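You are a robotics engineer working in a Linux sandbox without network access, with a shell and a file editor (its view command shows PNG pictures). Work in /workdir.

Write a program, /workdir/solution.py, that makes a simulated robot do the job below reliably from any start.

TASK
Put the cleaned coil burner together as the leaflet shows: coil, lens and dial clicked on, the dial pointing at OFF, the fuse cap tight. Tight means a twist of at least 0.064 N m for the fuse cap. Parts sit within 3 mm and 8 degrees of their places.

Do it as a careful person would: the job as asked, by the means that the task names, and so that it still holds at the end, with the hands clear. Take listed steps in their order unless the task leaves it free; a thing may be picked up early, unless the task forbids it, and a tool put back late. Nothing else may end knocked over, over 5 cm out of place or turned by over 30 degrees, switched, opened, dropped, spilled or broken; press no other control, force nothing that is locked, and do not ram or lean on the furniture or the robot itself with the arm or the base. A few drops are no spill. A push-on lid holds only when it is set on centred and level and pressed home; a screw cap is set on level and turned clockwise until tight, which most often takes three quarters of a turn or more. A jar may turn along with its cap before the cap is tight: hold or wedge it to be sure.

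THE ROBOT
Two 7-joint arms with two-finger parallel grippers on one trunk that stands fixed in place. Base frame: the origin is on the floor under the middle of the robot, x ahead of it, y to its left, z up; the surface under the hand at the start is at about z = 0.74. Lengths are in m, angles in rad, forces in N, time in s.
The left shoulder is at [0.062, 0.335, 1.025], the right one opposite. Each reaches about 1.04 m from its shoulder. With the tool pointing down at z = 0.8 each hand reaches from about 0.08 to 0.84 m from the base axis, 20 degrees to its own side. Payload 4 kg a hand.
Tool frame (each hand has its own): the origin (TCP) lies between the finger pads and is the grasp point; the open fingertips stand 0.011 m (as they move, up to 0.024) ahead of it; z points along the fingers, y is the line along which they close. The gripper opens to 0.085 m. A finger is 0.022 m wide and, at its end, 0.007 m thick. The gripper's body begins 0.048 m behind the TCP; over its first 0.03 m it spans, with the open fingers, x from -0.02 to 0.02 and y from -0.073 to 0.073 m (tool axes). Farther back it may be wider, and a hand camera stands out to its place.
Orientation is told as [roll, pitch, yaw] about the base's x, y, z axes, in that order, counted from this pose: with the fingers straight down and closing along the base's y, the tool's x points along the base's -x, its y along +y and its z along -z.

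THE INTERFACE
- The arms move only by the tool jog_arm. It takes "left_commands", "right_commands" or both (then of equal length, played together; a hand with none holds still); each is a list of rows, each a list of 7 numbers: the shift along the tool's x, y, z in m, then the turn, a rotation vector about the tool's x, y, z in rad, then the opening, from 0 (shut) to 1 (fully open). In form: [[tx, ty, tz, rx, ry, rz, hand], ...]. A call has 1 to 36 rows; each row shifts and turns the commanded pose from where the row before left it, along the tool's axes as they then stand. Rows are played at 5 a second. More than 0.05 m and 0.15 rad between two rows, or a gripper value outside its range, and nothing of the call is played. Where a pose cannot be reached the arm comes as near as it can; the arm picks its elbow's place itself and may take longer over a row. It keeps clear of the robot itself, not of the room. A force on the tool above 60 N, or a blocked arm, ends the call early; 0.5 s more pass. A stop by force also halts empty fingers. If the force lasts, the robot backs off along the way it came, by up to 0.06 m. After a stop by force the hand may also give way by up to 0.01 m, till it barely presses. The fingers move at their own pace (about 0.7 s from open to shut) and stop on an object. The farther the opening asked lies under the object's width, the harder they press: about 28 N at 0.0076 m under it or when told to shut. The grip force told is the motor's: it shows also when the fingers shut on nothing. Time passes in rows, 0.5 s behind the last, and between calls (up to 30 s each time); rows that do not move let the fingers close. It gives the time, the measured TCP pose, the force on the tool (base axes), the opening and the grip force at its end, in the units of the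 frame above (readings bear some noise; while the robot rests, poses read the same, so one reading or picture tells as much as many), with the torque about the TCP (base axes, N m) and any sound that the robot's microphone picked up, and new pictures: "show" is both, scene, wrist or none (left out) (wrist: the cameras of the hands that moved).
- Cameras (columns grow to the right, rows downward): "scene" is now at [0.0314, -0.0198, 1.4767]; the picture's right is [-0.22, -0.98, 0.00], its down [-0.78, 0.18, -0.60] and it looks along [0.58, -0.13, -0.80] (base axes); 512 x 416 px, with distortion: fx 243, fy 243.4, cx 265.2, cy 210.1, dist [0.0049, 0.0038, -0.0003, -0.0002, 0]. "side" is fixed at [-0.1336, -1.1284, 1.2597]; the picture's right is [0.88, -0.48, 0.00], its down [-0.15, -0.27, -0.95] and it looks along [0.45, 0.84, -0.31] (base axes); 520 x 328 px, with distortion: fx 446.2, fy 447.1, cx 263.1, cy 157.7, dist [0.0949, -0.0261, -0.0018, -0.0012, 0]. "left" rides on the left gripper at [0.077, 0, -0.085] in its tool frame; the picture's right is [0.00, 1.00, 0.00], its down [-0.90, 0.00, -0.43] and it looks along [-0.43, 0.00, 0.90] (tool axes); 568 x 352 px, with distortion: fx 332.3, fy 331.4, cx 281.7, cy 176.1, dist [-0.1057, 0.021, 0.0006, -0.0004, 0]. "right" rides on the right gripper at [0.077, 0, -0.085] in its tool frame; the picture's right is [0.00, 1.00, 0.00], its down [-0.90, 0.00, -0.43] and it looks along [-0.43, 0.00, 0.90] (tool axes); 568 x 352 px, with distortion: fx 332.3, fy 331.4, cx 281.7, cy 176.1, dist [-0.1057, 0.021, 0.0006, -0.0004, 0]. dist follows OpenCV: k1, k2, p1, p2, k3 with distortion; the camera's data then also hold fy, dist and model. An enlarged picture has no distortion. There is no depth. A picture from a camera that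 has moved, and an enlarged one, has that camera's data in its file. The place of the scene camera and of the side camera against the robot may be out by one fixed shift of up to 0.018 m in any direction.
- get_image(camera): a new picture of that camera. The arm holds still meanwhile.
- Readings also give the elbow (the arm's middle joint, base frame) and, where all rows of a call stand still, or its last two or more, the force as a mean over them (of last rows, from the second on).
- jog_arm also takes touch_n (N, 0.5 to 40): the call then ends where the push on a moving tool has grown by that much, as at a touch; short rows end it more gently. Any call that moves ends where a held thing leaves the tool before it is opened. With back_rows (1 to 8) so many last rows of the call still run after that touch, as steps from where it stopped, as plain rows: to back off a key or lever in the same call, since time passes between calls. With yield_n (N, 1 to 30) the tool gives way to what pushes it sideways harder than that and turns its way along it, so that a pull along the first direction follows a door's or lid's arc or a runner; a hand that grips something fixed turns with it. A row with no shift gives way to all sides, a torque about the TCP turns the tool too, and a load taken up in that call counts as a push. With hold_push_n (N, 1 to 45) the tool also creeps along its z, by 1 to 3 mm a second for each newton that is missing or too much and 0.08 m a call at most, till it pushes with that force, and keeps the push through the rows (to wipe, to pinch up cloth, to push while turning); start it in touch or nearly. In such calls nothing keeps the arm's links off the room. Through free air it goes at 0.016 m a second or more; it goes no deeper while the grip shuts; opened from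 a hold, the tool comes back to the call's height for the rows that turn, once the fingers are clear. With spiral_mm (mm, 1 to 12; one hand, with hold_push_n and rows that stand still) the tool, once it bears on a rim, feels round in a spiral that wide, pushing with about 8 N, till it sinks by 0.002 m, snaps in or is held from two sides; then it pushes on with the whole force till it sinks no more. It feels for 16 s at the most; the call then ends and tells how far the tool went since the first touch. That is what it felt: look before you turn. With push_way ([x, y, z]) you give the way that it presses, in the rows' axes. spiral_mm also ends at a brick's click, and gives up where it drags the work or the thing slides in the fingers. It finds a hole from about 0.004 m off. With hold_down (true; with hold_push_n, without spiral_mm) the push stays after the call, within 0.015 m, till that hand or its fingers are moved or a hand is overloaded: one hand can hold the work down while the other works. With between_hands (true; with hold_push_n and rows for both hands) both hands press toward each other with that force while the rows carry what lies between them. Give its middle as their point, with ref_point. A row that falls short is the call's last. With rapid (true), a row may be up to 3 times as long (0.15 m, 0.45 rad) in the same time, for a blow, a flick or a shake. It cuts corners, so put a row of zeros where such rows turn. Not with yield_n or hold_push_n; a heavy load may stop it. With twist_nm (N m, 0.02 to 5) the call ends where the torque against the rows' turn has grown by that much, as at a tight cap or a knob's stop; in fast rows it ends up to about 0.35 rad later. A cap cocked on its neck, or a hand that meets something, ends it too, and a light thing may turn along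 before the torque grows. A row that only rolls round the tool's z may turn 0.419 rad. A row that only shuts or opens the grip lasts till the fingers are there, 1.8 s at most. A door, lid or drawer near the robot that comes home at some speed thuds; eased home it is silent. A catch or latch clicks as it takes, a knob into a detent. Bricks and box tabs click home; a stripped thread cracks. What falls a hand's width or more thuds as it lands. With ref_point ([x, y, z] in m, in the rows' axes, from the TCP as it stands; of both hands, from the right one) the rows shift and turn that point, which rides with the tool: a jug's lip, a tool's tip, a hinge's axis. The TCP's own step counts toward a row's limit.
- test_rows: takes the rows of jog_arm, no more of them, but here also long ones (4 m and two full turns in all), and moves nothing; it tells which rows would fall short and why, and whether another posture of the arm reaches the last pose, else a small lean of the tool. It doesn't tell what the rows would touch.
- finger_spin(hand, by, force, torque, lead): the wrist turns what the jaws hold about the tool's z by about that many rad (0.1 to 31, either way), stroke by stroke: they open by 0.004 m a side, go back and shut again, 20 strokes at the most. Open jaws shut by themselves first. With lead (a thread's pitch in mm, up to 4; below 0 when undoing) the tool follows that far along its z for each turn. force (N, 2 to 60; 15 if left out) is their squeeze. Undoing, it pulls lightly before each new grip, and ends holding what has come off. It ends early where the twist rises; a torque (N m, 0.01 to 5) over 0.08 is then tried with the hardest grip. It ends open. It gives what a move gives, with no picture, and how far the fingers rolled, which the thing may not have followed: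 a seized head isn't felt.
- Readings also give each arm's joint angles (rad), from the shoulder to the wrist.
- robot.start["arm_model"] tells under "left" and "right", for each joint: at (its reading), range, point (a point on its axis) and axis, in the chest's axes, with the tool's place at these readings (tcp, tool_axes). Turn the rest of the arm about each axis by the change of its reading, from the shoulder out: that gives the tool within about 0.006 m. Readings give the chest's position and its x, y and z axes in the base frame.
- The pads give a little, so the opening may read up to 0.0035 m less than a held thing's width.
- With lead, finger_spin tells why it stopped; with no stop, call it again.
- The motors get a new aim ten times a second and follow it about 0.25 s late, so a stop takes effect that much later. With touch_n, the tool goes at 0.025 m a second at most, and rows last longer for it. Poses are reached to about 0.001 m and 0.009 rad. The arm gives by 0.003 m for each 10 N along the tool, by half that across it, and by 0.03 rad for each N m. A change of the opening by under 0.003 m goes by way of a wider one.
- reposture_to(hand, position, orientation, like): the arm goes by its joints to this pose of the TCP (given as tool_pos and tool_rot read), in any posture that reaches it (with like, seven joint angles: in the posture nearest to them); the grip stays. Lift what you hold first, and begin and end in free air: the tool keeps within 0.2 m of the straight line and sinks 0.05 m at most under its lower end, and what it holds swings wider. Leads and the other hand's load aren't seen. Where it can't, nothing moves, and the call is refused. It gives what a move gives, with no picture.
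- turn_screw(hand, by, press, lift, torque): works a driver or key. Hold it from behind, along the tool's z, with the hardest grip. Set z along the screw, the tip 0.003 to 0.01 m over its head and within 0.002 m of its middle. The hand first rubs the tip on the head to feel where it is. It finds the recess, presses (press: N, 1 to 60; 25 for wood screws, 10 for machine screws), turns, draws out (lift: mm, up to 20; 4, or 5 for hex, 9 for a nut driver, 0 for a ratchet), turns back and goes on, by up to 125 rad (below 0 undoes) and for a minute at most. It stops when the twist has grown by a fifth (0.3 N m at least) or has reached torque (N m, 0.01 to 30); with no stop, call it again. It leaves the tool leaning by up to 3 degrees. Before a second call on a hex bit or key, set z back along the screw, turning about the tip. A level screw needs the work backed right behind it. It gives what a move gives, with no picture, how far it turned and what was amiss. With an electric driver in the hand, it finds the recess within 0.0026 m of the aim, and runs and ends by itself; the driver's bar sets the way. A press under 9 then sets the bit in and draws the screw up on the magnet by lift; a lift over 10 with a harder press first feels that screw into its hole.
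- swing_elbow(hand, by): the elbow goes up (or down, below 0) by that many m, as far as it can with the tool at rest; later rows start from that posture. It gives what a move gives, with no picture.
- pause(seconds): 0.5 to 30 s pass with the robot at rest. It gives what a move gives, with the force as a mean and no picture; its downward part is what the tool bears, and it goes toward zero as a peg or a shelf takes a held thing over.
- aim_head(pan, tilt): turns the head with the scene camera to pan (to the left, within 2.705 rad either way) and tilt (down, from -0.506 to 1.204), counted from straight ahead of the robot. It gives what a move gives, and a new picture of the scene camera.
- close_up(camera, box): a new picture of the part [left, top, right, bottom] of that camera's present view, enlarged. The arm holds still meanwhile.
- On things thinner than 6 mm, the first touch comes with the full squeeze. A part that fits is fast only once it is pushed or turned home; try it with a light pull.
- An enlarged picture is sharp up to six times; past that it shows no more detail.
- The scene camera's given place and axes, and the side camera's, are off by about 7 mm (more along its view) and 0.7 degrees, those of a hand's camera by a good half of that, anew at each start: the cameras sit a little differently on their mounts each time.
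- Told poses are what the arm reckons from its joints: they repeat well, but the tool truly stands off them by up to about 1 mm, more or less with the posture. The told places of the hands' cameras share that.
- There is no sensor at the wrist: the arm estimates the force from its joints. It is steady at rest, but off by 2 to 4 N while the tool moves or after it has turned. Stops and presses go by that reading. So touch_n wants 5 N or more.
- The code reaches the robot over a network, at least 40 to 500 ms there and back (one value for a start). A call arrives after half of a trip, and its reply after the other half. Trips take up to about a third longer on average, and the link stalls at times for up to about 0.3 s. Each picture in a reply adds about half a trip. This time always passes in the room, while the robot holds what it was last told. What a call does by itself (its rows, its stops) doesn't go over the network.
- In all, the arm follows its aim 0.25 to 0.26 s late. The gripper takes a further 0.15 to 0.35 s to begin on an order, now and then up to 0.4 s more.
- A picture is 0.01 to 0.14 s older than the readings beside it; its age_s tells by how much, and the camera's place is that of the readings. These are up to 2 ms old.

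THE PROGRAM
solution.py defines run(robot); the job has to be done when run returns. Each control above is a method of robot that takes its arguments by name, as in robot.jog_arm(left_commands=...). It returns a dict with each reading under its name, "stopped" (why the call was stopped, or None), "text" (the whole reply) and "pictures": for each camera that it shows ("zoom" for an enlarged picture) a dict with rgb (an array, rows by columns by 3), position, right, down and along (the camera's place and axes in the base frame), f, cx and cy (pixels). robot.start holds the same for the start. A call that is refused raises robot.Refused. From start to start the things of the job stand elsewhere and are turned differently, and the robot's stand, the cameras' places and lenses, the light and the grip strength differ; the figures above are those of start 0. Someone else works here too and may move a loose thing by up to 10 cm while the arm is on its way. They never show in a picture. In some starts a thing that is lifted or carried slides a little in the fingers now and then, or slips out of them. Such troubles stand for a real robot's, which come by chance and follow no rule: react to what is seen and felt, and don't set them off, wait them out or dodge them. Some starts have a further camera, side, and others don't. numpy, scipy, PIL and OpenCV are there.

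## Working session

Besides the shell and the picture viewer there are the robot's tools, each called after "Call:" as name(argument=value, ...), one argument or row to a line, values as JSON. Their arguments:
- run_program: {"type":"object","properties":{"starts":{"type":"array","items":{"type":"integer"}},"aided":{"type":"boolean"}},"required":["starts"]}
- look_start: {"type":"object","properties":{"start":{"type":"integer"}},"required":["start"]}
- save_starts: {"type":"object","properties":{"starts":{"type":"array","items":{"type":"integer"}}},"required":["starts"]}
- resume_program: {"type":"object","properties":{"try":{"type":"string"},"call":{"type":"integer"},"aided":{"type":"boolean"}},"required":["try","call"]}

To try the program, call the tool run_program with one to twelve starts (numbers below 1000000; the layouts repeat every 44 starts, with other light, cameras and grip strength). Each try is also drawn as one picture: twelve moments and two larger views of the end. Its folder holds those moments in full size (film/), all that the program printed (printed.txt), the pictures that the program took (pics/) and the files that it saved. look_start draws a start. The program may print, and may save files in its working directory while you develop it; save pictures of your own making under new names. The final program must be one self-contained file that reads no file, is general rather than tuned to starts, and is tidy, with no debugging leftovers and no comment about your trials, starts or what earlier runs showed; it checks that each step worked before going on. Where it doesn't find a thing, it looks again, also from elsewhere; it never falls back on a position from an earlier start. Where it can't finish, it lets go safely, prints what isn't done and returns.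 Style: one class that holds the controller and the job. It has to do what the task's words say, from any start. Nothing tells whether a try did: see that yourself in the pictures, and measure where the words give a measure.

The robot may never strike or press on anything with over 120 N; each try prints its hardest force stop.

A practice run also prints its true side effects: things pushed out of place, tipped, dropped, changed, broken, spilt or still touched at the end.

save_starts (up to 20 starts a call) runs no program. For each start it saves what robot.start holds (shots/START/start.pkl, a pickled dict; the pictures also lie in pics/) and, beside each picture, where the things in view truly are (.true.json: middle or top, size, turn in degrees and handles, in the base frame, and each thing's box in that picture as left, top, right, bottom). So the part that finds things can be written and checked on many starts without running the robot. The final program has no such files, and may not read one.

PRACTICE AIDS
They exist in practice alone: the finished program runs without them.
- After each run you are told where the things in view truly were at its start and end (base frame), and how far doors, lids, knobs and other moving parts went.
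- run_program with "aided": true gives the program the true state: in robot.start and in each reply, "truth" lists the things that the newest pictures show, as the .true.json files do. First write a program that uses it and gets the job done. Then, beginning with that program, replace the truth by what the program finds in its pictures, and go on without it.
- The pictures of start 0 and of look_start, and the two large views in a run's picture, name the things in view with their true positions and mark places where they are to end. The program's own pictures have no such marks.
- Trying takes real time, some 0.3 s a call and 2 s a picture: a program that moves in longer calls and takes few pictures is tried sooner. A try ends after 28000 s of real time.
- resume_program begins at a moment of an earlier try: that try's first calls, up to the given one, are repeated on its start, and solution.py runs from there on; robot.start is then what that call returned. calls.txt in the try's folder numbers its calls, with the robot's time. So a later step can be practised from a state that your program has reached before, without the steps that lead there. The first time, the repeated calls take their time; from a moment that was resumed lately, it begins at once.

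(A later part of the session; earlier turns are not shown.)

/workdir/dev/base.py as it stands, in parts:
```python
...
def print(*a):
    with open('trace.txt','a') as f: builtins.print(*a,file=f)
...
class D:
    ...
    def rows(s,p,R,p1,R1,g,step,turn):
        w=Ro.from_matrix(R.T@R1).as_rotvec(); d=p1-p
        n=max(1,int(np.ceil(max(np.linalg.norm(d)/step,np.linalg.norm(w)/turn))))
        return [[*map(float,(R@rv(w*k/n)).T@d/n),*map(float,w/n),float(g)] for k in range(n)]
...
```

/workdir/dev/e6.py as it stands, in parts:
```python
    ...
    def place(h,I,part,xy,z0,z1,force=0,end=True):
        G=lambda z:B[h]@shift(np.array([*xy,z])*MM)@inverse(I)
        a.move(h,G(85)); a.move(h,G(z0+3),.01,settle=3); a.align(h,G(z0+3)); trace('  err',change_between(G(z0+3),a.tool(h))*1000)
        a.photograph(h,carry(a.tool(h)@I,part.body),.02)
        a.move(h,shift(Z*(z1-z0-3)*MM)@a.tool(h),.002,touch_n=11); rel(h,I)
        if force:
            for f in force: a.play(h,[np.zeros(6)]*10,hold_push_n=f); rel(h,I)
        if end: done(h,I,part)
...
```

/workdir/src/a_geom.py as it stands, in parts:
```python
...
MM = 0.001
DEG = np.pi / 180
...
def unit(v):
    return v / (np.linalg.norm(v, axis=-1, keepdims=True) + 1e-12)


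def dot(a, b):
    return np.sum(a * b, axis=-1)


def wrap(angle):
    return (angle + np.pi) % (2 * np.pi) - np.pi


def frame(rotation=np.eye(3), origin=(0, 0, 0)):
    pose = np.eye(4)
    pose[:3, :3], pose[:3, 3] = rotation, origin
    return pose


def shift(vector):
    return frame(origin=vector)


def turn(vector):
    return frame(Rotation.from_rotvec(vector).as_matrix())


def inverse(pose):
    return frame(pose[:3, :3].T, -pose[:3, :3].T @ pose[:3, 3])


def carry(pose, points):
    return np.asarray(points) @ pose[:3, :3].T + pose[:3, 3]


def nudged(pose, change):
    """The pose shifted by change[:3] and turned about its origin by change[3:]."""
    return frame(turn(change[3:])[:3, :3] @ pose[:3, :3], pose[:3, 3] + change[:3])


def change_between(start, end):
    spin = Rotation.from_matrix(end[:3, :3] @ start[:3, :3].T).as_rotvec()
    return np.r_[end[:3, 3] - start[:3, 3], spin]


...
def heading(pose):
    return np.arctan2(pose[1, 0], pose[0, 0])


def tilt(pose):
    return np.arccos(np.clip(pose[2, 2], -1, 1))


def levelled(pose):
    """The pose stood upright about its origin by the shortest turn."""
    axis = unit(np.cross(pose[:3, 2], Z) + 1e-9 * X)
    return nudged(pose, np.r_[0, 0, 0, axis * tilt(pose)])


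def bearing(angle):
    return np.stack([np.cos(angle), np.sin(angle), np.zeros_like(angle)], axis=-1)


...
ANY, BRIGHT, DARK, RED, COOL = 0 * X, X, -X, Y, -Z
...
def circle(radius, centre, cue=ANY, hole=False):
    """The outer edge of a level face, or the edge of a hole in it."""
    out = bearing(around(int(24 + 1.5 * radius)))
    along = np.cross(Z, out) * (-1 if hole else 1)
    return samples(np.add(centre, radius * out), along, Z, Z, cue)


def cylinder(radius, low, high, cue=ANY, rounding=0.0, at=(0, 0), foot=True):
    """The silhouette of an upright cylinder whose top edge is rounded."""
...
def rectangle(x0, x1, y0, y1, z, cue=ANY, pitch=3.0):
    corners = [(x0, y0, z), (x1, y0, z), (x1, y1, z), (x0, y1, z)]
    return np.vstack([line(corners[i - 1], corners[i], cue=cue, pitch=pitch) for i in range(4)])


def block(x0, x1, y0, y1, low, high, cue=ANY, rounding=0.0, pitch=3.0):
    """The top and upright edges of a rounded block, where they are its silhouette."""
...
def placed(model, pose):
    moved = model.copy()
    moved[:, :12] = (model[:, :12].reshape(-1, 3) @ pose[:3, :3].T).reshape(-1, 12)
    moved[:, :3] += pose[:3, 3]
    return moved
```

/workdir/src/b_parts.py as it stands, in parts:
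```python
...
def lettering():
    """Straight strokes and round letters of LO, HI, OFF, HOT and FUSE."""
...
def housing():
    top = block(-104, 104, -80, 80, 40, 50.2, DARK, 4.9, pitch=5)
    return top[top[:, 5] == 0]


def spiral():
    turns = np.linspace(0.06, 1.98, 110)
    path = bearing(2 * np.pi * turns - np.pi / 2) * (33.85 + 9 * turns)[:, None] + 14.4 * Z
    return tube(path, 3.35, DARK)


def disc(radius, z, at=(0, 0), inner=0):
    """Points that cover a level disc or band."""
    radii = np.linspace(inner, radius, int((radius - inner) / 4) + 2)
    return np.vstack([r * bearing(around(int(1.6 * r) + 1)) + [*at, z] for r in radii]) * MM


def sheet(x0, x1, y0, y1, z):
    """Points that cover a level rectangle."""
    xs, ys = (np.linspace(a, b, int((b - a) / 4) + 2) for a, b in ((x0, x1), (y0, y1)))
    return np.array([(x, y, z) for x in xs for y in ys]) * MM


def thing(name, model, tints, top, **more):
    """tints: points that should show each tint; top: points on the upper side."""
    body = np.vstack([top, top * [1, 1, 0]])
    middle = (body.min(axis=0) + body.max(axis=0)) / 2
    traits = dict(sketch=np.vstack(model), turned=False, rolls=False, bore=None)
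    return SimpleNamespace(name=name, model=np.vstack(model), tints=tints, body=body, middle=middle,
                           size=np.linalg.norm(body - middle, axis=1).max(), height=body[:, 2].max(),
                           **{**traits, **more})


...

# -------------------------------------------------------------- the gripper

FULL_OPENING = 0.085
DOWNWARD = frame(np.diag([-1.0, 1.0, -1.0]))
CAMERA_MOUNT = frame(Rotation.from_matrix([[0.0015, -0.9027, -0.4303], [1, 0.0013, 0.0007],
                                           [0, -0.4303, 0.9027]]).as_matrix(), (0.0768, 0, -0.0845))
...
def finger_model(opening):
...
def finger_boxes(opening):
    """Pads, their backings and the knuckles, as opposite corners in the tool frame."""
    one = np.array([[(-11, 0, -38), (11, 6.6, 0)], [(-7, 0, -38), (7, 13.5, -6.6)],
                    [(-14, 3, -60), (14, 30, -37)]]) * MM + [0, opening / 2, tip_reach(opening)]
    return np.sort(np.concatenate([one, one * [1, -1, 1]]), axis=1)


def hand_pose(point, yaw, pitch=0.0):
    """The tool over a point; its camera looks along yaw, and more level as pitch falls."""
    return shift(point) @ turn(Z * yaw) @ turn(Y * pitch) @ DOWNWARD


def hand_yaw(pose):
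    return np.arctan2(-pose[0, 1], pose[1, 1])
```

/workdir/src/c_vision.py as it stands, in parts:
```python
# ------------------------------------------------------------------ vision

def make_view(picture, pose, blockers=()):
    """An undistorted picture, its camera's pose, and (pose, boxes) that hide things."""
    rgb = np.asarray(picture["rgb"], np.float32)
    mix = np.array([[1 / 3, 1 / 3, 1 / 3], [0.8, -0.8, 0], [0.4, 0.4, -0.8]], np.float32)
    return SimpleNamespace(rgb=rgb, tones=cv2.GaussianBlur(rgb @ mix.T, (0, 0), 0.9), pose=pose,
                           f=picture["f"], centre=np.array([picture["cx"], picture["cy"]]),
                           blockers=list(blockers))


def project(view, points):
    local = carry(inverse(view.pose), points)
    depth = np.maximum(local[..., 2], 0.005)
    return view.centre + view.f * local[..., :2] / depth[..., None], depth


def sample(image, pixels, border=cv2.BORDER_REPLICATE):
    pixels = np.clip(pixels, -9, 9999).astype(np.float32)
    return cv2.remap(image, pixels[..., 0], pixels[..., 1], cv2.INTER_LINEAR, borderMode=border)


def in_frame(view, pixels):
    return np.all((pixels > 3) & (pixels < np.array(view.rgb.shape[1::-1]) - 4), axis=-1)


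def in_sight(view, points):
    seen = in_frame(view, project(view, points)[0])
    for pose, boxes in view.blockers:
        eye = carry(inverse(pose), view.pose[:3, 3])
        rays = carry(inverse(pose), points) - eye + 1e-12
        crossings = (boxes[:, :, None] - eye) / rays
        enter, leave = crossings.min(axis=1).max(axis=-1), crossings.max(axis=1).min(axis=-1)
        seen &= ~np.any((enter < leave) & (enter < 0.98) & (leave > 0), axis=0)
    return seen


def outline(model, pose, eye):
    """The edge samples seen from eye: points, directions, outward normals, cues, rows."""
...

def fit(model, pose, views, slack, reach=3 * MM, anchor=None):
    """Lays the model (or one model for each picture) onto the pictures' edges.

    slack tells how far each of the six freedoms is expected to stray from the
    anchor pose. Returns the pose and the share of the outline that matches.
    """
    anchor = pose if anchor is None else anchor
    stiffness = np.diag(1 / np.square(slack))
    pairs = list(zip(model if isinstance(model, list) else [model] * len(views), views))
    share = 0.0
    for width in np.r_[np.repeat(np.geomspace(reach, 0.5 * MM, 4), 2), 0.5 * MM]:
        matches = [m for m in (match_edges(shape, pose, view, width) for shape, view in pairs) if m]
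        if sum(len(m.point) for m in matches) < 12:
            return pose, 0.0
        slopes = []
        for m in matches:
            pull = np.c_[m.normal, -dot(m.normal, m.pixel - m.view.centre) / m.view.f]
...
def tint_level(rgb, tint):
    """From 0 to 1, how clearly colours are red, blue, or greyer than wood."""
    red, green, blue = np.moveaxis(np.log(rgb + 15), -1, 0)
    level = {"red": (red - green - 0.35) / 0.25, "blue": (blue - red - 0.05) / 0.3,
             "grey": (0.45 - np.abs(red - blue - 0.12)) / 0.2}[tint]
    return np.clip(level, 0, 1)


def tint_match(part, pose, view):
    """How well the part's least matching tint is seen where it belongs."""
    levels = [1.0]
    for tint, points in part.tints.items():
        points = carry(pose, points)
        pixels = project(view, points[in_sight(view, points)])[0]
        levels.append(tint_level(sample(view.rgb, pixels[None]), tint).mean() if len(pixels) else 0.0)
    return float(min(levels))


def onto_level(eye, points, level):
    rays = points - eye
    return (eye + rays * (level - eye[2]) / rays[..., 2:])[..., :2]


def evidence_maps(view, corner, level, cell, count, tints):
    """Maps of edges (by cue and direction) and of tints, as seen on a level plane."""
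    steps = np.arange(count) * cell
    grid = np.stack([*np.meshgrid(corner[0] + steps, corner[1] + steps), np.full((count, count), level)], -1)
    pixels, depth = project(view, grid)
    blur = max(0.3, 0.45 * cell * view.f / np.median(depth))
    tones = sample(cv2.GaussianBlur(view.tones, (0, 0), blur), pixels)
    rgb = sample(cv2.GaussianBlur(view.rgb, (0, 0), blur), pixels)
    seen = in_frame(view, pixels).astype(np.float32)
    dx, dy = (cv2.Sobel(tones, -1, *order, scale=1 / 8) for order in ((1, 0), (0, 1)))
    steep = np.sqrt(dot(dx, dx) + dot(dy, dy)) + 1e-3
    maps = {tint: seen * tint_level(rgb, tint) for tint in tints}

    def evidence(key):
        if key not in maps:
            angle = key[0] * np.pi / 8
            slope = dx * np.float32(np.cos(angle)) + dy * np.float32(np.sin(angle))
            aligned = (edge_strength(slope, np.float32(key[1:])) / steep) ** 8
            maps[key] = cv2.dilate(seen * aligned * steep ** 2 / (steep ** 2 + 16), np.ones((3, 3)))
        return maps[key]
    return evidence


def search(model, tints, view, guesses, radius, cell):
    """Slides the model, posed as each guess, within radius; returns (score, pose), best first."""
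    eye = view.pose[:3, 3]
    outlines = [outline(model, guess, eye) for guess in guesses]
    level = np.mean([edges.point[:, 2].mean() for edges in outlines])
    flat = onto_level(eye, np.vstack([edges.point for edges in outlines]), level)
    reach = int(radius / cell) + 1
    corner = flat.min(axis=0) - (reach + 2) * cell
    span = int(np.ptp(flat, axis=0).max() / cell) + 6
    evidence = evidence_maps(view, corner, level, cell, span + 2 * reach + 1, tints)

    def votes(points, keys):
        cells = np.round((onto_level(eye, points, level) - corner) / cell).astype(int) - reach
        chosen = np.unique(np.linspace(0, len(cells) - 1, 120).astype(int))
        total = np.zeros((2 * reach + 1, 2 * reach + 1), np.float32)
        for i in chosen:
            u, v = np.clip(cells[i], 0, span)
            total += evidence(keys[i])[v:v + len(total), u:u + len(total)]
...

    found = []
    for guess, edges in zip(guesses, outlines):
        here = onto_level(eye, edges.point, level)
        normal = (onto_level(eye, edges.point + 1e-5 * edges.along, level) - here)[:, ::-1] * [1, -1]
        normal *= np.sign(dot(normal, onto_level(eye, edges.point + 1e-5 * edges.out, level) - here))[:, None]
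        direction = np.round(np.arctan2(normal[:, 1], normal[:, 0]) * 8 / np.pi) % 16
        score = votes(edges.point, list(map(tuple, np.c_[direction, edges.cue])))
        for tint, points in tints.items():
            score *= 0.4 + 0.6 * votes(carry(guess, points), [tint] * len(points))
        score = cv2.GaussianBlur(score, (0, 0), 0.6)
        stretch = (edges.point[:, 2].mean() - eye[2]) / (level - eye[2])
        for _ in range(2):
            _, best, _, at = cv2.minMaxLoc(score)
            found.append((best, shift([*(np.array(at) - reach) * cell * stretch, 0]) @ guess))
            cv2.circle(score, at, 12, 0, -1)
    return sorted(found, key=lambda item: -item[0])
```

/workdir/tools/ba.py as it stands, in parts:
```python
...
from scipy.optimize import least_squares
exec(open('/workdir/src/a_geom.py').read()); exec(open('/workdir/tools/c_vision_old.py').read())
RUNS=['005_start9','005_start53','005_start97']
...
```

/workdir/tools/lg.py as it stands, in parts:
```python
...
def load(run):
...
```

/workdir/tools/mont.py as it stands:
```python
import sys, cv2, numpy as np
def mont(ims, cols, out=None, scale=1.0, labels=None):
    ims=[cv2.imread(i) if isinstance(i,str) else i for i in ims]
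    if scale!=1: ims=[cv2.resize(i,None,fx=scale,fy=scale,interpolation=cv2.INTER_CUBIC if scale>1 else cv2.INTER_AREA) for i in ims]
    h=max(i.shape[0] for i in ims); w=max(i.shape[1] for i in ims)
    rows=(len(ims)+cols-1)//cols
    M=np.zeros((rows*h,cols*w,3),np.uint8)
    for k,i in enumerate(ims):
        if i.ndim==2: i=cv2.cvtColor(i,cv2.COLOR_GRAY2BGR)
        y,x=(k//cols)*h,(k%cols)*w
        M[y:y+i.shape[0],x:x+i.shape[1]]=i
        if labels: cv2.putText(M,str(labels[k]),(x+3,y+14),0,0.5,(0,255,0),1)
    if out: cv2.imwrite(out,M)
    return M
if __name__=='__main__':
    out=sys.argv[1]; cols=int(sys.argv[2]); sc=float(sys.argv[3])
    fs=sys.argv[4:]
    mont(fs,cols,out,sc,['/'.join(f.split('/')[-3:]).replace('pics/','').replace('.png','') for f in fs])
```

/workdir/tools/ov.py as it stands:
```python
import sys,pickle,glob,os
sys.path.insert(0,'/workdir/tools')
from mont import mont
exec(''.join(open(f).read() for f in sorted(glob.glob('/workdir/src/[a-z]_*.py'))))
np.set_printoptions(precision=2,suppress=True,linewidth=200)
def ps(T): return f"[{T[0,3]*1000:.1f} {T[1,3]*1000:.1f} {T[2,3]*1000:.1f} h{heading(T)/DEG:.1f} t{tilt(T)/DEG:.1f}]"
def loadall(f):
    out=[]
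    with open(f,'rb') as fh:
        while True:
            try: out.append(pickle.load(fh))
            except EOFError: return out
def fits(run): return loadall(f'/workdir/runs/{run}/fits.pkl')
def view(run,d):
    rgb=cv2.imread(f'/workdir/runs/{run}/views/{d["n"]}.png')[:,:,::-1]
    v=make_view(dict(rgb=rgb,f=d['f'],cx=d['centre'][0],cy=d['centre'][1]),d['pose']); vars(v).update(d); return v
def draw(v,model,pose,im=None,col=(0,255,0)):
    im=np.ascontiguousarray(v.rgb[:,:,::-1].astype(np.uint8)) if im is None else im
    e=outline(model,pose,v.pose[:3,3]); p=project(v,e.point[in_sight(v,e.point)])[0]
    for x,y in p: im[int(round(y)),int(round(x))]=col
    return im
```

View /workdir/v/a.png

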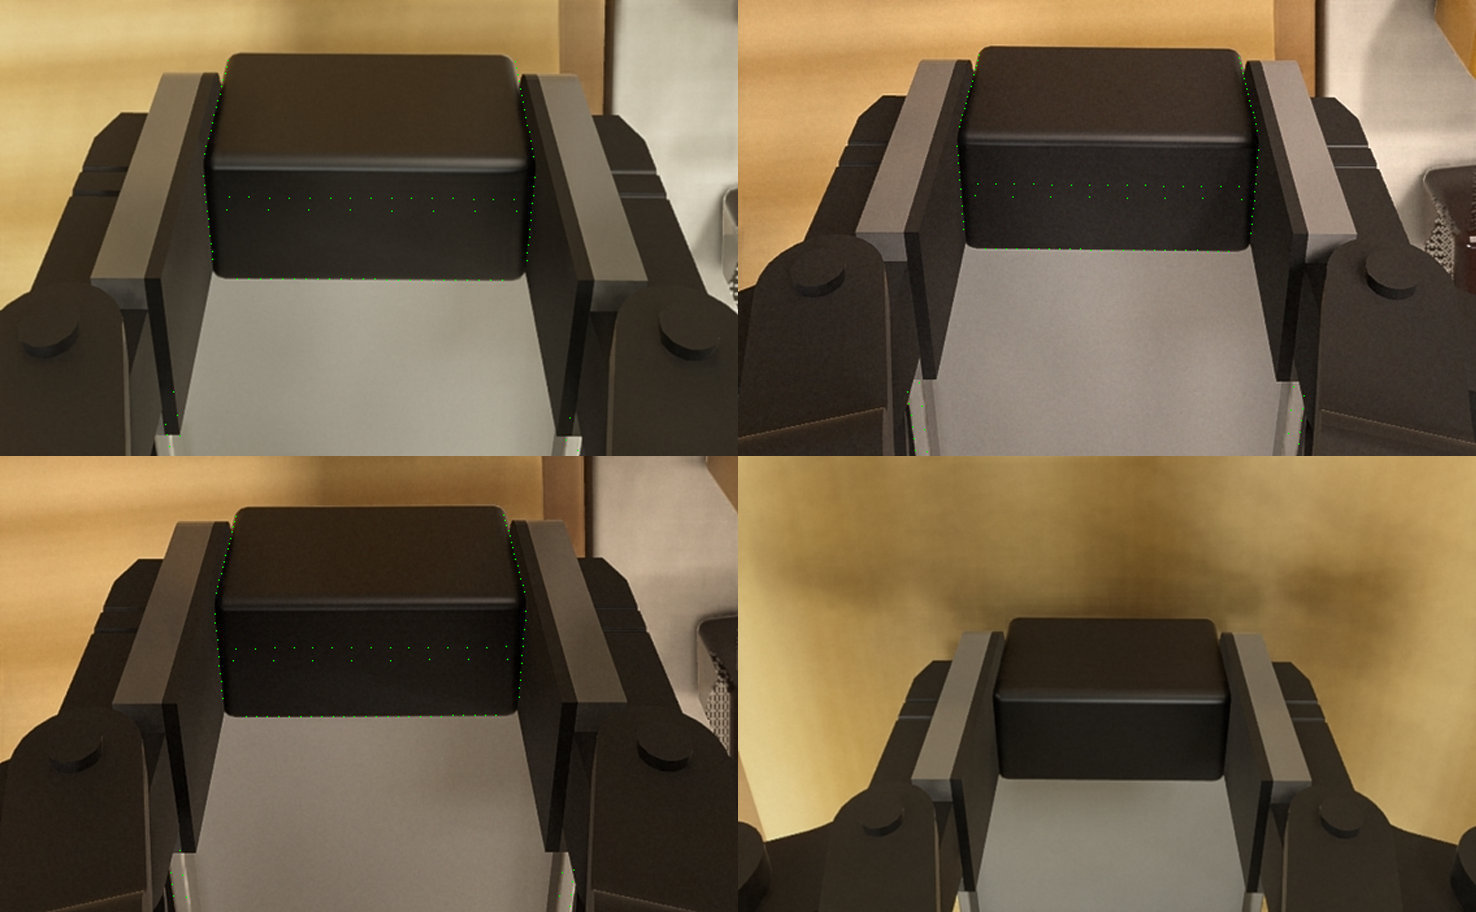

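```bash
cd /workdir && python3 - <<'E'
s=open('src/b_parts.py').read()
a=s.index("def thing("); b=s.index("# -------------------------------------------------------------- the gripper")
s=s[:a]+'''def band(radius, *heights):
    """Points round the side of an upright cylinder."""
    return np.vstack([radius * bearing(around(10)) + z * Z for z in heights]) * MM


def thing(name, model, tint, patch, top, **more):
    """Describes a thing by its edges, its tint, a patch that shows the tint, and its upper side.

    sketch, whole, fitted: the edges to search by, those seen in the hand, and those seen in place.
    headings: how many to try in a search. bore, mark: the edges that tell how a round part lies.
    """
    model = np.vstack(model)
    body = np.vstack([top * [1, 1, share] for share in (1, 0.5, 0)])
    middle = (body.min(axis=0) + body.max(axis=0)) / 2
    traits = dict(sketch=model, whole=model, fitted=model, headings=1, rolls=False, bore=None, mark=None)
    return SimpleNamespace(name=name, model=model, tint=tint, patch=patch, body=body, middle=middle,
                           size=np.linalg.norm(body - middle, axis=1).max(), height=body[:, 2].max(),
                           **{**traits, **more})


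def end_over_end(height):
    return shift(Z * height) @ turn(X * np.pi)


WELL, SHAFT, LAMP, HOLDER = (24, 0), (-77, 0), (-77, 54), (-77, -54)
PEDESTAL = circle(17.95, (*WELL, 48.2), BRIGHT)
BULB = circle(5.05, (*LAMP, 56.95), BRIGHT)
HANDLE = block(-19.9, 19.9, -9.9, 9.9, 0, 23.8, ANY, 1.6, pitch=1.5)
KNOB = np.vstack([cylinder(16, 0, 19.3, ANY, 0.9), circle(15.95, 18.8 * Z, BRIGHT)])
POINTER = rectangle(-15.45, -1.95, -1.2, 1.2, 19.7, RED, 1)
FUSE_END = np.vstack([cylinder(3.18, 26.6, 31.6, ANY, 0.35, foot=False), cylinder(2.9, 15, 26.6)[96:],
                      circle(2.6, 32 * Z)])
FUSE_STAND = np.vstack([circle(11.05, 14 * Z), circle(4.75, 14 * Z)])

BURNER = thing("burner",
               [housing(), lettering(), PEDESTAL, BULB, circle(3.0, (*SHAFT, 61.9), BRIGHT),
                circle(3.7, (*HOLDER, 66.45), DARK)],
               "grey", sheet(-100, 100, -76, 76, 50)[::37],
               np.vstack([sheet(-104, 104, -80, 80, 50), disc(59, 56, WELL, 57),
                          disc(3, 63, SHAFT), disc(5, 59, LAMP), disc(7, 68, HOLDER)]),
               sketch=np.vstack([rectangle(-103, 103, -79, 79, 49, DARK, 6), PEDESTAL, BULB]), headings=60)
BOWL = thing("drip bowl",
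             [circle(55.55, 18 * Z), circle(52.4, 18 * Z), circle(25, 19.1 * Z), circle(21, 19.1 * Z)],
             "grey", disc(48, 18, inner=30)[::9], disc(55.5, 19, inner=21))
RING = thing("trim ring", [circle(70.1, 11 * Z), circle(60.9, 11 * Z)],
             "grey", disc(67, 11, inner=64)[::5], disc(73, 11, inner=61))
COIL = thing("heating coil", [spiral(), rectangle(-9.8, 9.8, -14.8, 14.8, 17, BRIGHT, 1.2)],
             "grey", np.vstack([spiral()[:110:4, :3], sheet(-6, 6, -8, 11, 17)]),
             np.vstack([disc(55, 18, inner=31), sheet(-10, 10, -15, 15, 17)]), headings=24)
TRAY = thing("crumb tray",
             [rectangle(-34.65, 34.65, 10.2, 123.4, 8.2), rectangle(-32.55, 32.55, 12.55, 121.6, 8.2, pitch=6), HANDLE],
             "grey", sheet(-28, 28, 18, 116, 8)[::11],
             np.vstack([sheet(-35, 35, 10, 124, 9), sheet(-20, 20, -10, 10, 24)]), headings=60, fitted=HANDLE,
             sketch=np.vstack([rectangle(-34, 34, 11, 123, 8, pitch=4), rectangle(-19, 19, -9, 9, 23, DARK, 2.5)]))
DIAL = thing("heat dial", [KNOB, POINTER], "grey", np.vstack([disc(12, 19, inner=6), band(14, 3, 12)]),
             disc(16, 19.5), sketch=KNOB, rolls=True, bore=circle(3.3, 0 * Z), mark=POINTER)
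LENS = thing("lamp lens", [cylinder(8.45, 0, 14.45, RED, 1.9)], "red", band(5, 4, 8, 12),
             disc(8.5, 14.5), rolls=True, bore=circle(5.4, 0 * Z))
FUSE = thing("fuse", [FUSE_END], "grey", band(1.2, 1, 3, 29, 31), disc(3.2, 32), rolls=True,
             sketch=np.vstack([FUSE_END, FUSE_STAND]),
             whole=np.vstack([FUSE_END, placed(FUSE_END, end_over_end(32 * MM))]))
CAP = thing("fuse cap", [cylinder(11.6, 0, 26.9, COOL, 2.3)], "blue", np.vstack([disc(6, 25), band(10, 1, 9, 17)]),
            disc(11.6, 27), rolls=True, bore=circle(7.5, 0 * Z))


def resting_poses(part, askew):
    """The ways a part may lie with its middle over the origin; askew adds those leaning on an edge."""
    poses = [turn(Z * angle) for angle in around(part.headings)]
    if askew:
        poses += [turn(bearing(way) * lean) @ pose
                  for pose in poses for way in around(8) for lean in ((0.5,) if part.rolls else (0.22, 0.45))]
    if part.rolls:
        poses += [turn(bearing(way / 2) * np.pi / 2) for way in around(16)]
    return [shift(-np.r_[carry(pose, part.middle)[:2], carry(pose, part.body)[:, 2].min()]) @ pose for pose in poses]


def upright(pose):
    return tilt(pose) < 50 * DEG


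'''+s[b:]
open('src/b_parts.py','w').write(s)

s=open('src/a_geom.py').read()
a=s.index("def levelled("); b=s.index("def bearing(")
s=s[:a]+'''def tilted_to(pose, angle, pivot):
    """The pose turned the shortest way about one of its own points until its tilt is the angle."""
    axis = unit(np.cross(pose[:3, 2], Z) + 1e-9 * X)
    return nudged(pose @ shift(pivot), np.r_[0, 0, 0, axis * (tilt(pose) - angle)]) @ shift(-pivot)


'''+s[b:]
open('src/a_geom.py','w').write(s)

s=open('src/c_vision.py').read()
s=s.replace('''def make_view(picture, pose, blockers=()):
    """An undistorted picture, its camera's pose, and (pose, boxes) that hide things."""''','''def make_view(picture, pose):
    """An undistorted picture and its camera's pose; blockers (pose, boxes) and a mask hide things."""''')
s=s.replace("blockers=list(blockers))","blockers=[], mask=np.zeros(rgb.shape[:2], np.uint8))")
s=s.replace('''def in_sight(view, points):
    seen = in_frame(view, project(view, points)[0])
''','''def cover(view, points):
    """Masks the part of the picture that a thing with these surface points takes up."""
    pixels, depth = project(view, points)
    near = np.all(np.abs(pixels - view.centre) < view.centre + 80, axis=1)
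    for (u, v), radius in zip(pixels[near], view.f * 2.8 * MM / depth[near]):
        cv2.circle(view.mask, (int(u), int(v)), int(radius) + 1, 1, -1)


def in_sight(view, points):
    pixels = project(view, points)[0]
    seen = in_frame(view, pixels)
    seen[seen] = view.mask[tuple(pixels[seen].astype(int).T[::-1])] == 0
''')
s=s.replace('''def fit(model, pose, views, slack, reach=3 * MM, anchor=None):''','''def fit(model, pose, views, slack, reach=3 * MM, axes=np.eye(3)):''')
s=s.replace('''    slack tells how far each of the six freedoms is expected to stray from the
    anchor pose. Returns the pose and the share of the outline that matches.
    """
    anchor = pose if anchor is None else anchor
    stiffness = np.diag(1 / np.square(slack))
''','''    slack tells how far the pose is expected to be off along and about each of
    the axes. Returns the better pose and the share of the outline that matches.
    """
    anchor = pose
    freedoms = np.kron(np.eye(2), axes) / slack
    stiffness = freedoms @ freedoms.T
''')
a=s.index("def tint_match("); b=s.index("def onto_level(")
s=s[:a]+'''def tint_match(tint, points, view):
    pixels = project(view, points[in_sight(view, points)])[0]
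    return float(tint_level(sample(view.rgb, pixels[None]), tint).mean()) if len(pixels) else 0.0


def upper_patch(part, pose):
    points = carry(pose, part.patch)
    return points[points[:, 2] > points[:, 2].max() - 5 * MM] if part.rolls else points


'''+s[b:]
s=s.replace("def evidence_maps(view, corner, level, cell, count, tints):","def evidence_maps(view, corner, level, cell, count):")
s=s.replace("""    maps = {tint: seen * tint_level(rgb, tint) for tint in tints}""","""    maps = {tint: seen * tint_level(rgb, tint) for tint in ("red", "blue", "grey")}""")
s=s.replace('''def search(model, tints, view, guesses, radius, cell):
    """Slides the model, posed as each guess, within radius; returns (score, pose), best first."""
    eye = view.pose[:3, 3]
    outlines = [outline(model, guess, eye) for guess in guesses]''','''def search(part, view, guesses, radius, cell):
    """Slides the part, posed as each guess, within radius; returns (score, pose), best first."""
    eye = view.pose[:3, 3]
    outlines = [outline(part.sketch if upright(guess) else part.whole, guess, eye) for guess in guesses]''')
s=s.replace("span + 2 * reach + 1, tints)","span + 2 * reach + 1)")
s=s.replace('''        for tint, points in tints.items():
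            score *= 0.4 + 0.6 * votes(carry(guess, points), [tint] * len(points))
''','''        if part.tint:
            patch = upper_patch(part, guess)
            score *= 0.4 + 0.6 * votes(patch, [part.tint] * len(patch))
''')
s=s.rstrip()+'''


def distinct(part, found, count):
    """The best few of the (score, pose) that lie at different places."""
    poses = []
    for _, pose in sorted(found, key=lambda item: -item[0]):
        if len(poses) < count and all(np.linalg.norm(carry(pose, part.middle) - carry(other, part.middle)) > 0.025
                                      for other in poses):
            poses.append(pose)
    return poses


def orient(part, pose, view):
    """Tells a round part's ends apart by its bore, and finds which way its mark points."""
    facing = dot(pose[:3, 2], unit(view.pose[:3, 3] - carry(pose, part.middle)))
    if abs(facing) > 0.4:
        flip = end_over_end(part.height)
        pose = pose if facing > 0 else pose @ flip
        if part.bore is not None and fit(part.bore, pose @ shift(Z * part.height), [view], STIFF, MM)[1] > 0.6:
            return pose @ flip
    if part.mark is not None:
        middle_line = part.mark[:, :3] * [0.8, 0.3, 1] - X * 1.5 * MM
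        spun = [pose @ turn(Z * angle) for angle in around(120)]
        pose = max(spun, key=lambda guess: tint_match("red", carry(guess, middle_line), view))
    return pose


def measure(part, pose, view, reach):
    """Refines a resting part's rough pose; returns it and, from 0 to 1, how sure that is."""
    pose, _ = fit(part.sketch if upright(pose) else part.whole, pose, [view], FREE, reach)
    if part.rolls:
        pose = orient(part, pose, view)
    model = part.model if upright(pose) else part.whole
    pose, share = fit(model, pose, [view], FREE, 1.5 * MM)
    rest = np.round(tilt(pose) / (np.pi / 2)) * np.pi / 2
    flat, flat_share = fit(model, tilted_to(pose, rest, part.middle), [view], LEVEL, 1.5 * MM)
    pose, share = (flat, flat_share) if flat_share > 0.9 * share else (pose, 0.9 * share)
    seen = in_sight(view, outline(model, pose, view.pose[:3, 3]).point).mean()
    return pose, share * min(1, 2.5 * seen) * min(1, 0.4 + tint_match(part.tint, upper_patch(part, pose), view))


def recognise(part, guess, view):
    """Tries every way that the part could lie near the guess; returns the best pose and how sure it is."""
    spot = np.r_[carry(guess, part.middle)[:2], carry(guess, part.body)[:, 2].min()]
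    cell = min(part.size / 25, 2 * MM)
    best = guess, 0.0
    for askew in (False, True):
        if best[1] < 0.8:
            found = search(part, view, [shift(spot) @ pose for pose in resting_poses(part, askew)], 0.015, cell)
            best = max([best] + [measure(part, pose, view, 2.5 * cell) for _, pose in found[:5]],
                       key=lambda result: result[1])
    return best


'''
s=s.replace('''------ vision

''','''------ vision

LEVEL = np.array([8 * MM, 8 * MM, 8 * MM, 0.001, 0.001, 0.1])
FREE = np.array([8 * MM, 8 * MM, 8 * MM, 0.2, 0.2, 0.2])
STIFF = np.array([0.3 * MM, 0.3 * MM, 0.3 * MM, 0.001, 0.001, 0.001])


''',1)
open('src/c_vision.py','w').write(s)
E
cat > src/d_robot.py <<'E'
# ------------------------------------------------------------ the controller

TABLE_HEIGHT = 0.74
SURE = 0.55


class BurnerAssembly:
    """Moves the arms, looks, and fits the burner's parts one after the other.

    A step that goes wrong raises RuntimeError; the part is then let go, found again and tried anew.
    """

    def __init__(self, robot):
        self.robot = robot
        self.reading = robot.start
        self.cameras = dict(robot.start["pictures"])
        self.jaw = {hand: robot.start[hand + "_opening"] for hand in HANDS}
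        self.mount = {}
        self.reading_gaps = {hand: [] for hand in HANDS}
        self.scene_error = np.zeros(3)
        self.hand = None
        self.places = {}
        self.fitted = []

    # -- readings and motion of the hand at work

    @property
    def tool(self):
        rotation = Rotation.from_euler("xyz", self.reading[self.hand + "_tool_rot"]).as_matrix()
        return frame(rotation, self.reading[self.hand + "_tool_pos"]) @ DOWNWARD

    @property
    def opening(self):
        return self.reading[self.hand + "_opening"]

    @property
    def burner(self):
        return self.places[BURNER.name]

    @property
    def ground(self):
        return self.burner[2, 3] if BURNER.name in self.places else TABLE_HEIGHT

    def act(self, control, **arguments):
        self.reading = getattr(self.robot, control)(**arguments)
        return self.reading

    def commands(self, hand, rows):
        grip = float(np.clip(self.jaw[hand] / FULL_OPENING, 0, 1))
        return {hand + "_commands": [[*map(float, row), grip] for row in rows]}

    def play(self, rows, **options):
        """Plays rows of shifts and turns with the present grip; False if an expected touch ended them."""
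        for first in range(0, len(rows), 36):
            reply = self.act("jog_arm", **self.commands(self.hand, rows[first:first + 36]), **options)
            if "out of reach" in reply["text"]:
                raise RuntimeError("a pose was out of the arm's reach")
            if reply["stopped"] and (not options or "left the tool" in reply["stopped"]):
                raise RuntimeError(reply["stopped"])
            if reply["stopped"]:
                return False
        return True

    def rows_through(self, goals, step, twist=0.14):
        roll = HANDEDNESS[self.hand] * self.reading[self.hand + "_joint angles"][6]
        return rows_through(self.hand, [self.tool, *goals], roll, step, twist)

    def move(self, *goals, step=0.03, settle=2):
        self.play(self.rows_through(goals, step) + [STILL] * settle)

    def set_jaw(self, opening):
        self.jaw[self.hand] = opening
        self.play([STILL])

    def raised(self, pose, height=0.15):
        return shift(Z * max(0, self.ground + height - pose[2, 3])) @ pose

    def park(self, hand):
        """Puts a hand that is well up in the air at its side of the table, with the elbow up."""
        pose = parking_pose(hand)
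        self.act("reposture_to", hand=hand, position=pose[:3, 3].tolist(), orientation=[0, 0, hand_yaw(pose)],
                 like=[-0.15, 0.1, 0, 1.7, 0, 1.3, 2.1])

    def use(self, hand):
        """Makes a hand (or None) the one at work; the other waits out of the way."""
        if self.hand not in (hand, None):
            self.move(self.raised(self.tool, 0.2), parking_pose(self.hand), step=0.04, settle=0)
            self.park(self.hand)
        self.hand = hand
        if hand and hand not in self.mount:
            self.calibrate()

    # -- pictures

    def photograph(self, points, margin, camera=None):
        """An enlarged picture that holds the points, with a margin (m) round them."""
        camera = camera or self.hand
        lens = self.cameras[camera]
        pose = self.tool @ self.mount[camera] if camera in HANDS else self.camera_pose(camera, lens)
        local = carry(inverse(pose), np.atleast_2d(points))
        depth = np.maximum(local[:, 2:], 0.02)
        slopes = np.clip(np.vstack([(local[:, :2] - margin) / depth, (local[:, :2] + margin) / depth]), -1.2, 1.2)
        squared = dot(slopes, slopes)[:, None]
        bend = 1 + lens["dist"][0] * squared + lens["dist"][1] * squared ** 2
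        size = np.array(lens["rgb"].shape[1::-1])
        pixels = np.clip([lens["cx"], lens["cy"]] + lens["f"] * slopes * bend, 0, size)
        half = size / 2 * np.clip((np.ptp(pixels, axis=0) / size).max(), 1 / 6, 1)
        middle = np.clip((pixels.min(axis=0) + pixels.max(axis=0)) / 2, half, size - half)
        reply = self.robot.close_up(camera=camera, box=[*map(float, middle - half), *map(float, middle + half)])
        picture = reply["pictures"]["zoom"]
        view = make_view(picture, self.camera_pose(camera, picture))
        if camera in HANDS:
            view.tool = view.pose @ inverse(self.mount[camera])
            view.blockers.append((view.tool, finger_boxes(self.opening + 3 * MM)))
        return view

    def camera_pose(self, camera, picture):
        """The told pose of a picture's camera, corrected by what is known of its errors."""
        axes = np.column_stack([picture["right"], picture["down"], picture["along"]])
        told = frame(Rotation.from_matrix(axes).as_matrix(), picture["position"])
        if camera not in HANDS:
            return shift(-self.scene_error) @ told
        tool = told @ inverse(CAMERA_MOUNT)
        gaps = self.reading_gaps[camera]
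        gaps.append(self.tool[:3, 3] - tool[:3, 3])
        return shift(np.median(gaps[-15:], axis=0)) @ tool @ self.mount[camera]

    def sight_fingers(self):
        """Where the fingers seem to be against the camera's nominal mount, and how well they match."""
        models, views = [], []
        for opening in (0.03, FULL_OPENING):
            self.set_jaw(opening)
            for model in np.split(finger_model(self.opening), 2 if opening == FULL_OPENING else 1):
                view = self.photograph(carry(self.tool, model[:, :3]), 0.01)
                view.pose, view.blockers = CAMERA_MOUNT, []
                models.append(model)
                views.append(view)
        guesses = [shift(CAMERA_MOUNT[:3, 2] * depth) for depth in np.linspace(-0.018, 0.018, 13)]
        starts = search(SimpleNamespace(sketch=models[0], tint=None), views[0], guesses, 0.012, 0.4 * MM)[:4]
        slack = np.array([0.01, 0.01, 0.01, 0.007, 0.007, 0.007])
        return max((fit(models, start, views, slack, 2 * MM) for _, start in starts), key=lambda found: found[1])

    def calibrate(self):
        """Finds where the hand's camera truly sits, if need be against several backgrounds."""
        self.mount[self.hand] = CAMERA_MOUNT
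        sightings = [self.sight_fingers()]
        while sightings[-1][1] < 0.7 and len(sightings) < 3:
            self.move(shift([0.03, 0.12 * HANDEDNESS[self.hand], -0.04]) @ self.tool)
            sightings.append(self.sight_fingers())
        self.mount[self.hand] = inverse(max(sightings, key=lambda found: found[1])[0]) @ CAMERA_MOUNT

    # -- finding things

    def candidates(self, part, view, spot, radius):
        """Scored poses that the part may have near a spot, on the work surface or on the burner."""
        cell = np.clip(part.size / 14, MM, 2.5 * MM)
        found = []
        for lift in (0, 0.05) if part is not BURNER else (0,):
            guesses = [shift([*spot[:2], self.ground + lift]) @ pose for pose in resting_poses(part, False)]
            found += [(score, pose) for score, pose in search(part, view, guesses, radius, cell)
                      if part is BURNER or self.over_burner(carry(pose, part.middle)) == bool(lift)]
        return found

    def over_burner(self, point):
        return bool(np.all(np.abs(carry(inverse(self.burner), point)[:2]) < BURNER.body[:, :2].max(axis=0)))

    def survey(self, parts):
        """Looks over the table with the head; returns the likeliest poses of each of the parts."""
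        self.use(None)
        spots = [np.array([x, y, self.ground]) for x in (0.32, 0.58) for y in (-0.29, 0, 0.29)]
        tiles = [(spot, self.photograph(spot, 0.3 if BURNER in parts else 0.2, "scene")) for spot in spots]
        return [distinct(part, [found for spot, view in tiles for found in self.candidates(part, view, spot, 0.16)], 3)
                for part in parts]

    def look_at(self, point, away, side=0):
        """Brings the camera over a point; side turns the hand from its easiest heading."""
        ahead = inverse(shift(carry(CAMERA_MOUNT, [0, -0.1 * away, away])))
        easiest = arm_bearing(self.hand, hand_pose(point, 0)) - HANDEDNESS[self.hand] * (1.7 + side)
        poses = [hand_pose(point, easiest + swing, pitch) @ ahead
                 for pitch in (0, -0.25, -0.5) for swing in (0, 0.4, -0.4, 0.8, -0.8, 1.1, -1.1)]
        pose = min(poses, key=lambda pose: max(0.2, strain(self.hand, pose)))
        self.move(self.raised(self.tool), pose, step=0.04, settle=3)

    def inspect(self, part, spot, side=0):
        """Looks for the part round a spot with the hand's camera; returns its pose or None."""
        self.look_at(spot, 0.3, side)
        wide = self.photograph(spot, 0.13 + part.size)
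        for guess in distinct(part, self.candidates(part, wide, spot, 0.15), 3):
            pose, sureness = recognise(part, guess, self.photograph(carry(guess, part.body), 0.012))
            if sureness > SURE and -0.02 < carry(pose, part.body)[:, 2].min() - self.ground < 0.08:
                return pose
        return None

    def likely_spots(self, part):
        """Where to look, and from which side: the last known place, what the head sees, then everywhere."""
        if part.name in self.places:
            last = carry(self.places[part.name], part.middle)
            yield from ((last, 0), (last, 1.6))
        for pose in self.survey([part])[0]:
            yield carry(pose, part.middle), 0
        for y in (-0.3, -0.1, 0.1, 0.3):
            for x in (0.32, 0.56):
                yield np.array([x, y, self.ground]), 0.8

    def locate(self, part):
        for spot, side in self.likely_spots(part):
            nearer = "left" if spot[1] > 0 else "right"
            self.use(self.hand if self.hand and strain(self.hand, self.raised(hand_pose(spot, np.pi))) == 0
                     and spot[1] * HANDEDNESS[self.hand] < 0.12 else nearer)
            self.jaw[self.hand] = FULL_OPENING
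            pose = self.inspect(part, spot, side)
            if pose is not None:
                self.places[part.name] = pose
                return pose
        raise LookupError(f"the {part.name} is nowhere to be seen")

    def get_bearings(self):
        """Finds the burner, learns the head camera's error from it, and notes where the parts seem to lie."""
        for hand in HANDS:
            self.park(hand)
        self.cameras["scene"] = self.act("aim_head", pan=0.0, tilt=1.05)["pictures"]["scene"]
        self.locate(BURNER)
        self.use(None)
        self.scene_error = self.burner_from_head(0.05)[:3, 3] - self.burner[:3, 3]
        for part, poses in zip(PARTS, self.survey(PARTS)):
            if poses:
                self.places[part.name] = poses[0]

    def burner_from_head(self, radius):
        view = self.photograph(carry(self.burner, BURNER.body), radius, "scene")
        guess = search(BURNER, view, [self.burner], radius, 1.5 * MM)[0][1]
        return fit(BURNER.model, guess, [view], LEVEL * [1, 1, 0.01, 1, 1, 1], 2 * MM)[0]

E
cat > src/c_zarm.py <<'E'
# ---------------------------------------------------------------- the arms

HANDS = ("left", "right")
HANDEDNESS = {"left": -1, "right": 1}
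UPPER_ARM, FOREARM, WRIST_LENGTH = 0.421, 0.314, 0.31
STILL = np.zeros(6)
PARTS = (BOWL, RING, COIL, TRAY, DIAL, LENS, FUSE, CAP)


def parking_pose(hand):
    return hand_pose([0.36, -0.38 * HANDEDNESS[hand], 1.08], -1.2 * HANDEDNESS[hand])


def wrist_from_shoulder(hand, pose):
    return pose[:3, 3] - WRIST_LENGTH * pose[:3, 2] - [0.062, -0.335 * HANDEDNESS[hand], 1.025]


def arm_bearing(hand, pose):
    return np.arctan2(*wrist_from_shoulder(hand, pose)[1::-1])


def posture(hand, pose):
    """The arm's stretch, the wrist's bend and the last joint's roll, with the elbow up."""
    wrist, pointing = wrist_from_shoulder(hand, pose), pose[:3, 2]
    stretch, across = np.linalg.norm(wrist), unit(np.cross(Z, wrist))
    dip = np.arccos(np.clip((stretch ** 2 + FOREARM ** 2 - UPPER_ARM ** 2) / (2 * stretch * FOREARM), -1, 1))
    forearm = carry(turn(across * dip), unit(wrist))
    hinge = across if pointing[2] < -0.95 else np.cross(forearm, pointing)
    roll = np.arctan2(dot(hinge, pose[:3, 0]), -dot(hinge, pose[:3, 1]))
    return np.array([stretch, np.arccos(np.clip(dot(forearm, pointing), -1, 1)), roll])


def excess(value, easy, limit):
    """0 while a value is on the easy side, 1 at its limit, and more beyond."""
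    return max(0, (value - easy) / (limit - easy)) ** 2


def strain(hand, pose):
    stretch, bend, roll = posture(hand, pose)
    return (excess(stretch, 0.69, 0.722) + excess(stretch, 0.3, 0.255) + excess(bend, 1.7, 2.0)
            + excess(abs(roll), 2.3, 2.9))


def rows_through(hand, poses, roll, step, twist):
    """Rows along straight lines through the poses; the hand turns the way its last joint's roll allows."""
    way = poses[:1]
    for start, goal in zip(poses, poses[1:]):
        spin = wrap(hand_yaw(goal) - hand_yaw(start))
        rolled = spin - wrap(arm_bearing(hand, goal) - arm_bearing(hand, start))
        rolled += wrap(posture(hand, goal)[2] - posture(hand, start)[2] - rolled)
        if abs(roll + rolled) > np.pi and abs(rolled) > 0.15:
            spin, rolled = np.array([spin, rolled]) - 2 * np.pi * np.sign(roll + rolled)
        roll += rolled
        lean = change_between(start, turn(-Z * spin) @ goal)[3:]
        travel = goal[:3, 3] - start[:3, 3]
        count = int(max(np.linalg.norm(travel) / step, (abs(spin) + np.linalg.norm(lean)) / twist)) + 1
        way += [frame((turn(Z * spin * t) @ turn(lean * t) @ start)[:3, :3], start[:3, 3] + travel * t)
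                for t in np.linspace(0, 1, count + 1)[1:]]
    return [change_between(np.eye(4), inverse(a) @ b) for a, b in zip(way, way[1:])]


E
cat > dev/spy.py <<'E'

# ---- development logging
import pickle, builtins, traceback, sys, time, os
np.set_printoptions(precision=2,suppress=True,linewidth=200)
def trace(*a):
    with open('trace.txt','a') as f: builtins.print(*a,file=f)
def ps(T): return 'None' if T is None else f"[{T[0,3]*1000:.1f} {T[1,3]*1000:.1f} {T[2,3]*1000:.1f} h{heading(T)/DEG:.1f} t{tilt(T)/DEG:.1f}]"
TRUTH={}; STATE=SimpleNamespace(n=0,k=0)
def terr(part,T):
    t=TRUTH.get({'burner':'coil burner'}.get(part.name,part.name))
    if t is None or T is None: return '-'
    m=part.middle+(np.array([-2.3,-2.2,.5])*MM if part is COIL else 0)
    e=(carry(T,m)-t['centre'])*1000
    return f"err({e[0]:.1f} {e[1]:.1f} {e[2]:.1f} t{t['tilt']}"+(f" h{wrap(heading(T)-(t['yaw']+90)*DEG)/DEG:.0f}" if part.headings>1 or part is DIAL else '')+')'
class Spy:
    def __init__(s,r): s.r=r; s.start=r.start; s.Refused=r.Refused; s.see(r.start); os.makedirs('views',exist_ok=True)
    def see(s,r):
        for t in r.get('truth') or []:
            o=TRUTH.get(t['name']); TRUTH[t['name']]=t
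            if o and (np.abs(np.subtract(o['centre'],t['centre'])).max()>.0011 or abs(o.get('tilt',0)-t.get('tilt',0))>1 or abs(o.get('yaw',0)-t.get('yaw',0))>1): trace('      TRUTH',t['name'],t['centre'],t.get('yaw'),t.get('tilt'),t.get('foot_top_z'))
    def __getattr__(s,name):
        def f(**kw):
            who='<'.join(x.name for x in traceback.extract_stack()[::-1][1:10] if x.name not in('act','play','move','run','job','f','<module>','<lambda>','<listcomp>','<genexpr>','main','assemble','w','_run_code','_run_module_as_main'))[:30]
            try: r=getattr(s.r,name)(**kw)
            except s.r.Refused as e: trace('REFUSED',name,str(kw)[:200],e); raise
            STATE.n+=1; s.see(r)
            h=kw.get('hand') or next((h for h in HANDS if h+'_commands' in kw),None) or getattr(s.__dict__.get('last'),'h',None)
            if h and h+'_tool_pos' in r:
                s.last=SimpleNamespace(h=h)
                extra=[l for l in r['text'].split('\n') if not l.startswith(('left_','right_','chest','head','clock','left joints','right joints'))]
                o={k:v for k,v in kw.items() if 'commands' not in k and k not in('hand','position','orientation','like')}
                trace(STATE.n,who,f"t{r['clock']}",h[0],np.round(np.array(r[h+'_tool_pos'])*1000,1).tolist(),r[h+'_tool_rot'],'F',r[h+'_wrist_force'],'o',r[h+'_opening'],r[h+'_grasp_force'],'q',np.round(r[h+'_joint angles'],1)[2:].tolist(),o or '',str(extra or r['stopped'] or '').replace("the force on the tool changed by as much as was asked; the commanded pose now lies on the row's line, as far along as the tool got",'TOUCH'))
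            else: trace(STATE.n,who,name,kw.get('camera',''),r['text'][:300].replace('\n',' | ') if name=='test_rows' else '')
            return r
        return f
_mv=make_view
def make_view(picture,pose):
    v=_mv(picture,pose); v.n=STATE.n; cv2.imwrite(f'views/{v.n}.png',np.asarray(picture['rgb'])[:,:,::-1]); return v
def vd(v): return {k:(cv2.imencode('.png',x)[1] if k=='mask' else x) for k,x in vars(v).items() if k not in('rgb','tones')}
def dump(kind,**kw):
    with open('log.pkl','ab') as f: pickle.dump(dict(kind=kind,n=STATE.n,truth=dict(TRUTH),**kw),f)
_rec=recognise
def recognise(part,guess,view):
    t=time.time(); r=_rec(part,guess,view); trace('  REC',view.n,part.name,ps(r[0]),f'{r[1]:.2f}',terr(part,r[0]),f'{time.time()-t:.1f}s'); dump('rec',part=part.name,guess=guess,view=vd(view),out=r); return r
_cand=BurnerAssembly.candidates
def w(self,part,view,spot,radius):
    dump('cand',part=part.name,view=vd(view),spot=spot,radius=radius,places=dict(self.places)); return _cand(self,part,view,spot,radius)
BurnerAssembly.candidates=w
_dis=distinct
def distinct(part,found,count):
    r=_dis(part,found,count); trace('  CAND',part.name,*[f"{next(s for s,q in found if q is p):.2f} {terr(part,p)}" for p in r]); return r
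_sf=BurnerAssembly.sight_fingers
def w(self):
    r=_sf(self); trace('  CAL',self.hand,f'{r[1]:.2f}',change_between(np.eye(4),r[0])*1000); return r
BurnerAssembly.sight_fingers=w
E
cat > dev/e8.py <<'E'
def run(robot):
    a=BurnerAssembly(Spy(robot)); a.get_bearings(); trace('scene err',a.scene_error*1000)
    for p in PARTS:
        try: trace('FOUND',p.name,terr(p,a.locate(p)))
        except Exception as e: trace('FAIL',p.name,repr(e))
    for g in (shift([.02,0,0])@a.tool, shift([.6,0,0])@a.tool, hand_pose([.12,0,.9],0), hand_pose([.4,.3*HANDEDNESS[a.hand],1.08],3)):
        r=a.robot.test_rows(**a.commands(a.hand,a.rows_through([g],.3,1.))); trace({k:v for k,v in r.items() if k!='truth'})
E
sed -i 's/0.3 if BURNER in parts else 0.2/0.3 if parts[0] is BURNER else 0.2/' src/d_robot.py
cat src/[a-z]_*.py dev/spy.py dev/e8.py > solution.py; python3 - <<'E'
import time
exec(open('/workdir/tools/ov.py').read())
for h,p,y in (('right',[.424,.003,.84],0),('left',[.356,.203,.778],1.567),('right',[.432,-.365,.78],3.04),('left',[.521,.271,.867],3.14)): print(posture(h,hand_pose(p,y)))
st=pickle.load(open('/workdir/shots/0/start.pkl','rb'))
a=BurnerAssembly(SimpleNamespace(start=st)); pic=st['pictures']['scene']; v=make_view(pic,a.camera_pose('scene',pic))
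for p in (BURNER,)+PARTS:
    t=time.time(); d=distinct(p,a.candidates(p,v,np.array([.45,-.1,.75]),.16),3); t1=time.time()
    r=recognise(p,d[0],v); print(p.name,ps(d[0]),round(t1-t,2),round(time.time()-t1,2),r[1])
    if p is BURNER: a.places['burner']=d[0]
E
```

```text
[0.51 0.85 2.39]
[ 0.33  0.34 -1.15]
[ 0.38  0.44 -0.02]
[0.49 0.86 0.14]
burner [522.5 -95.0 740.0 h0.0 t0.0] 0.63 3.98 0.6434650282475112
drip bowl [535.0 -95.0 790.0 h0.0 t0.0] 0.13 0.52 0.5566153846153846
trim ring [540.0 -95.0 790.0 h0.0 t0.0] 0.14 0.45 0.46311475409836067
heating coil [535.0 -85.0 790.0 h-105.0 t0.0] 0.53 2.01 0.3484539395570755
crumb tray [393.0 -47.5 790.0 h-90.0 t0.0] 0.69 3.83 0.6896945799938173
heat dial [523.4 -92.7 806.0 h78.7 t90.0] 0.77 0.95 0.6868517314288634
lamp lens [362.8 28.3 740.0 h0.0 t0.0] 0.9 0.2 1.0
fuse [539.9 -79.3 792.8 h0.0 t90.0] 0.74 0.62 0.7251908396946565
fuse cap [374.8 -192.9 740.0 h0.0 t0.0] 0.48 0.22 1.0
```

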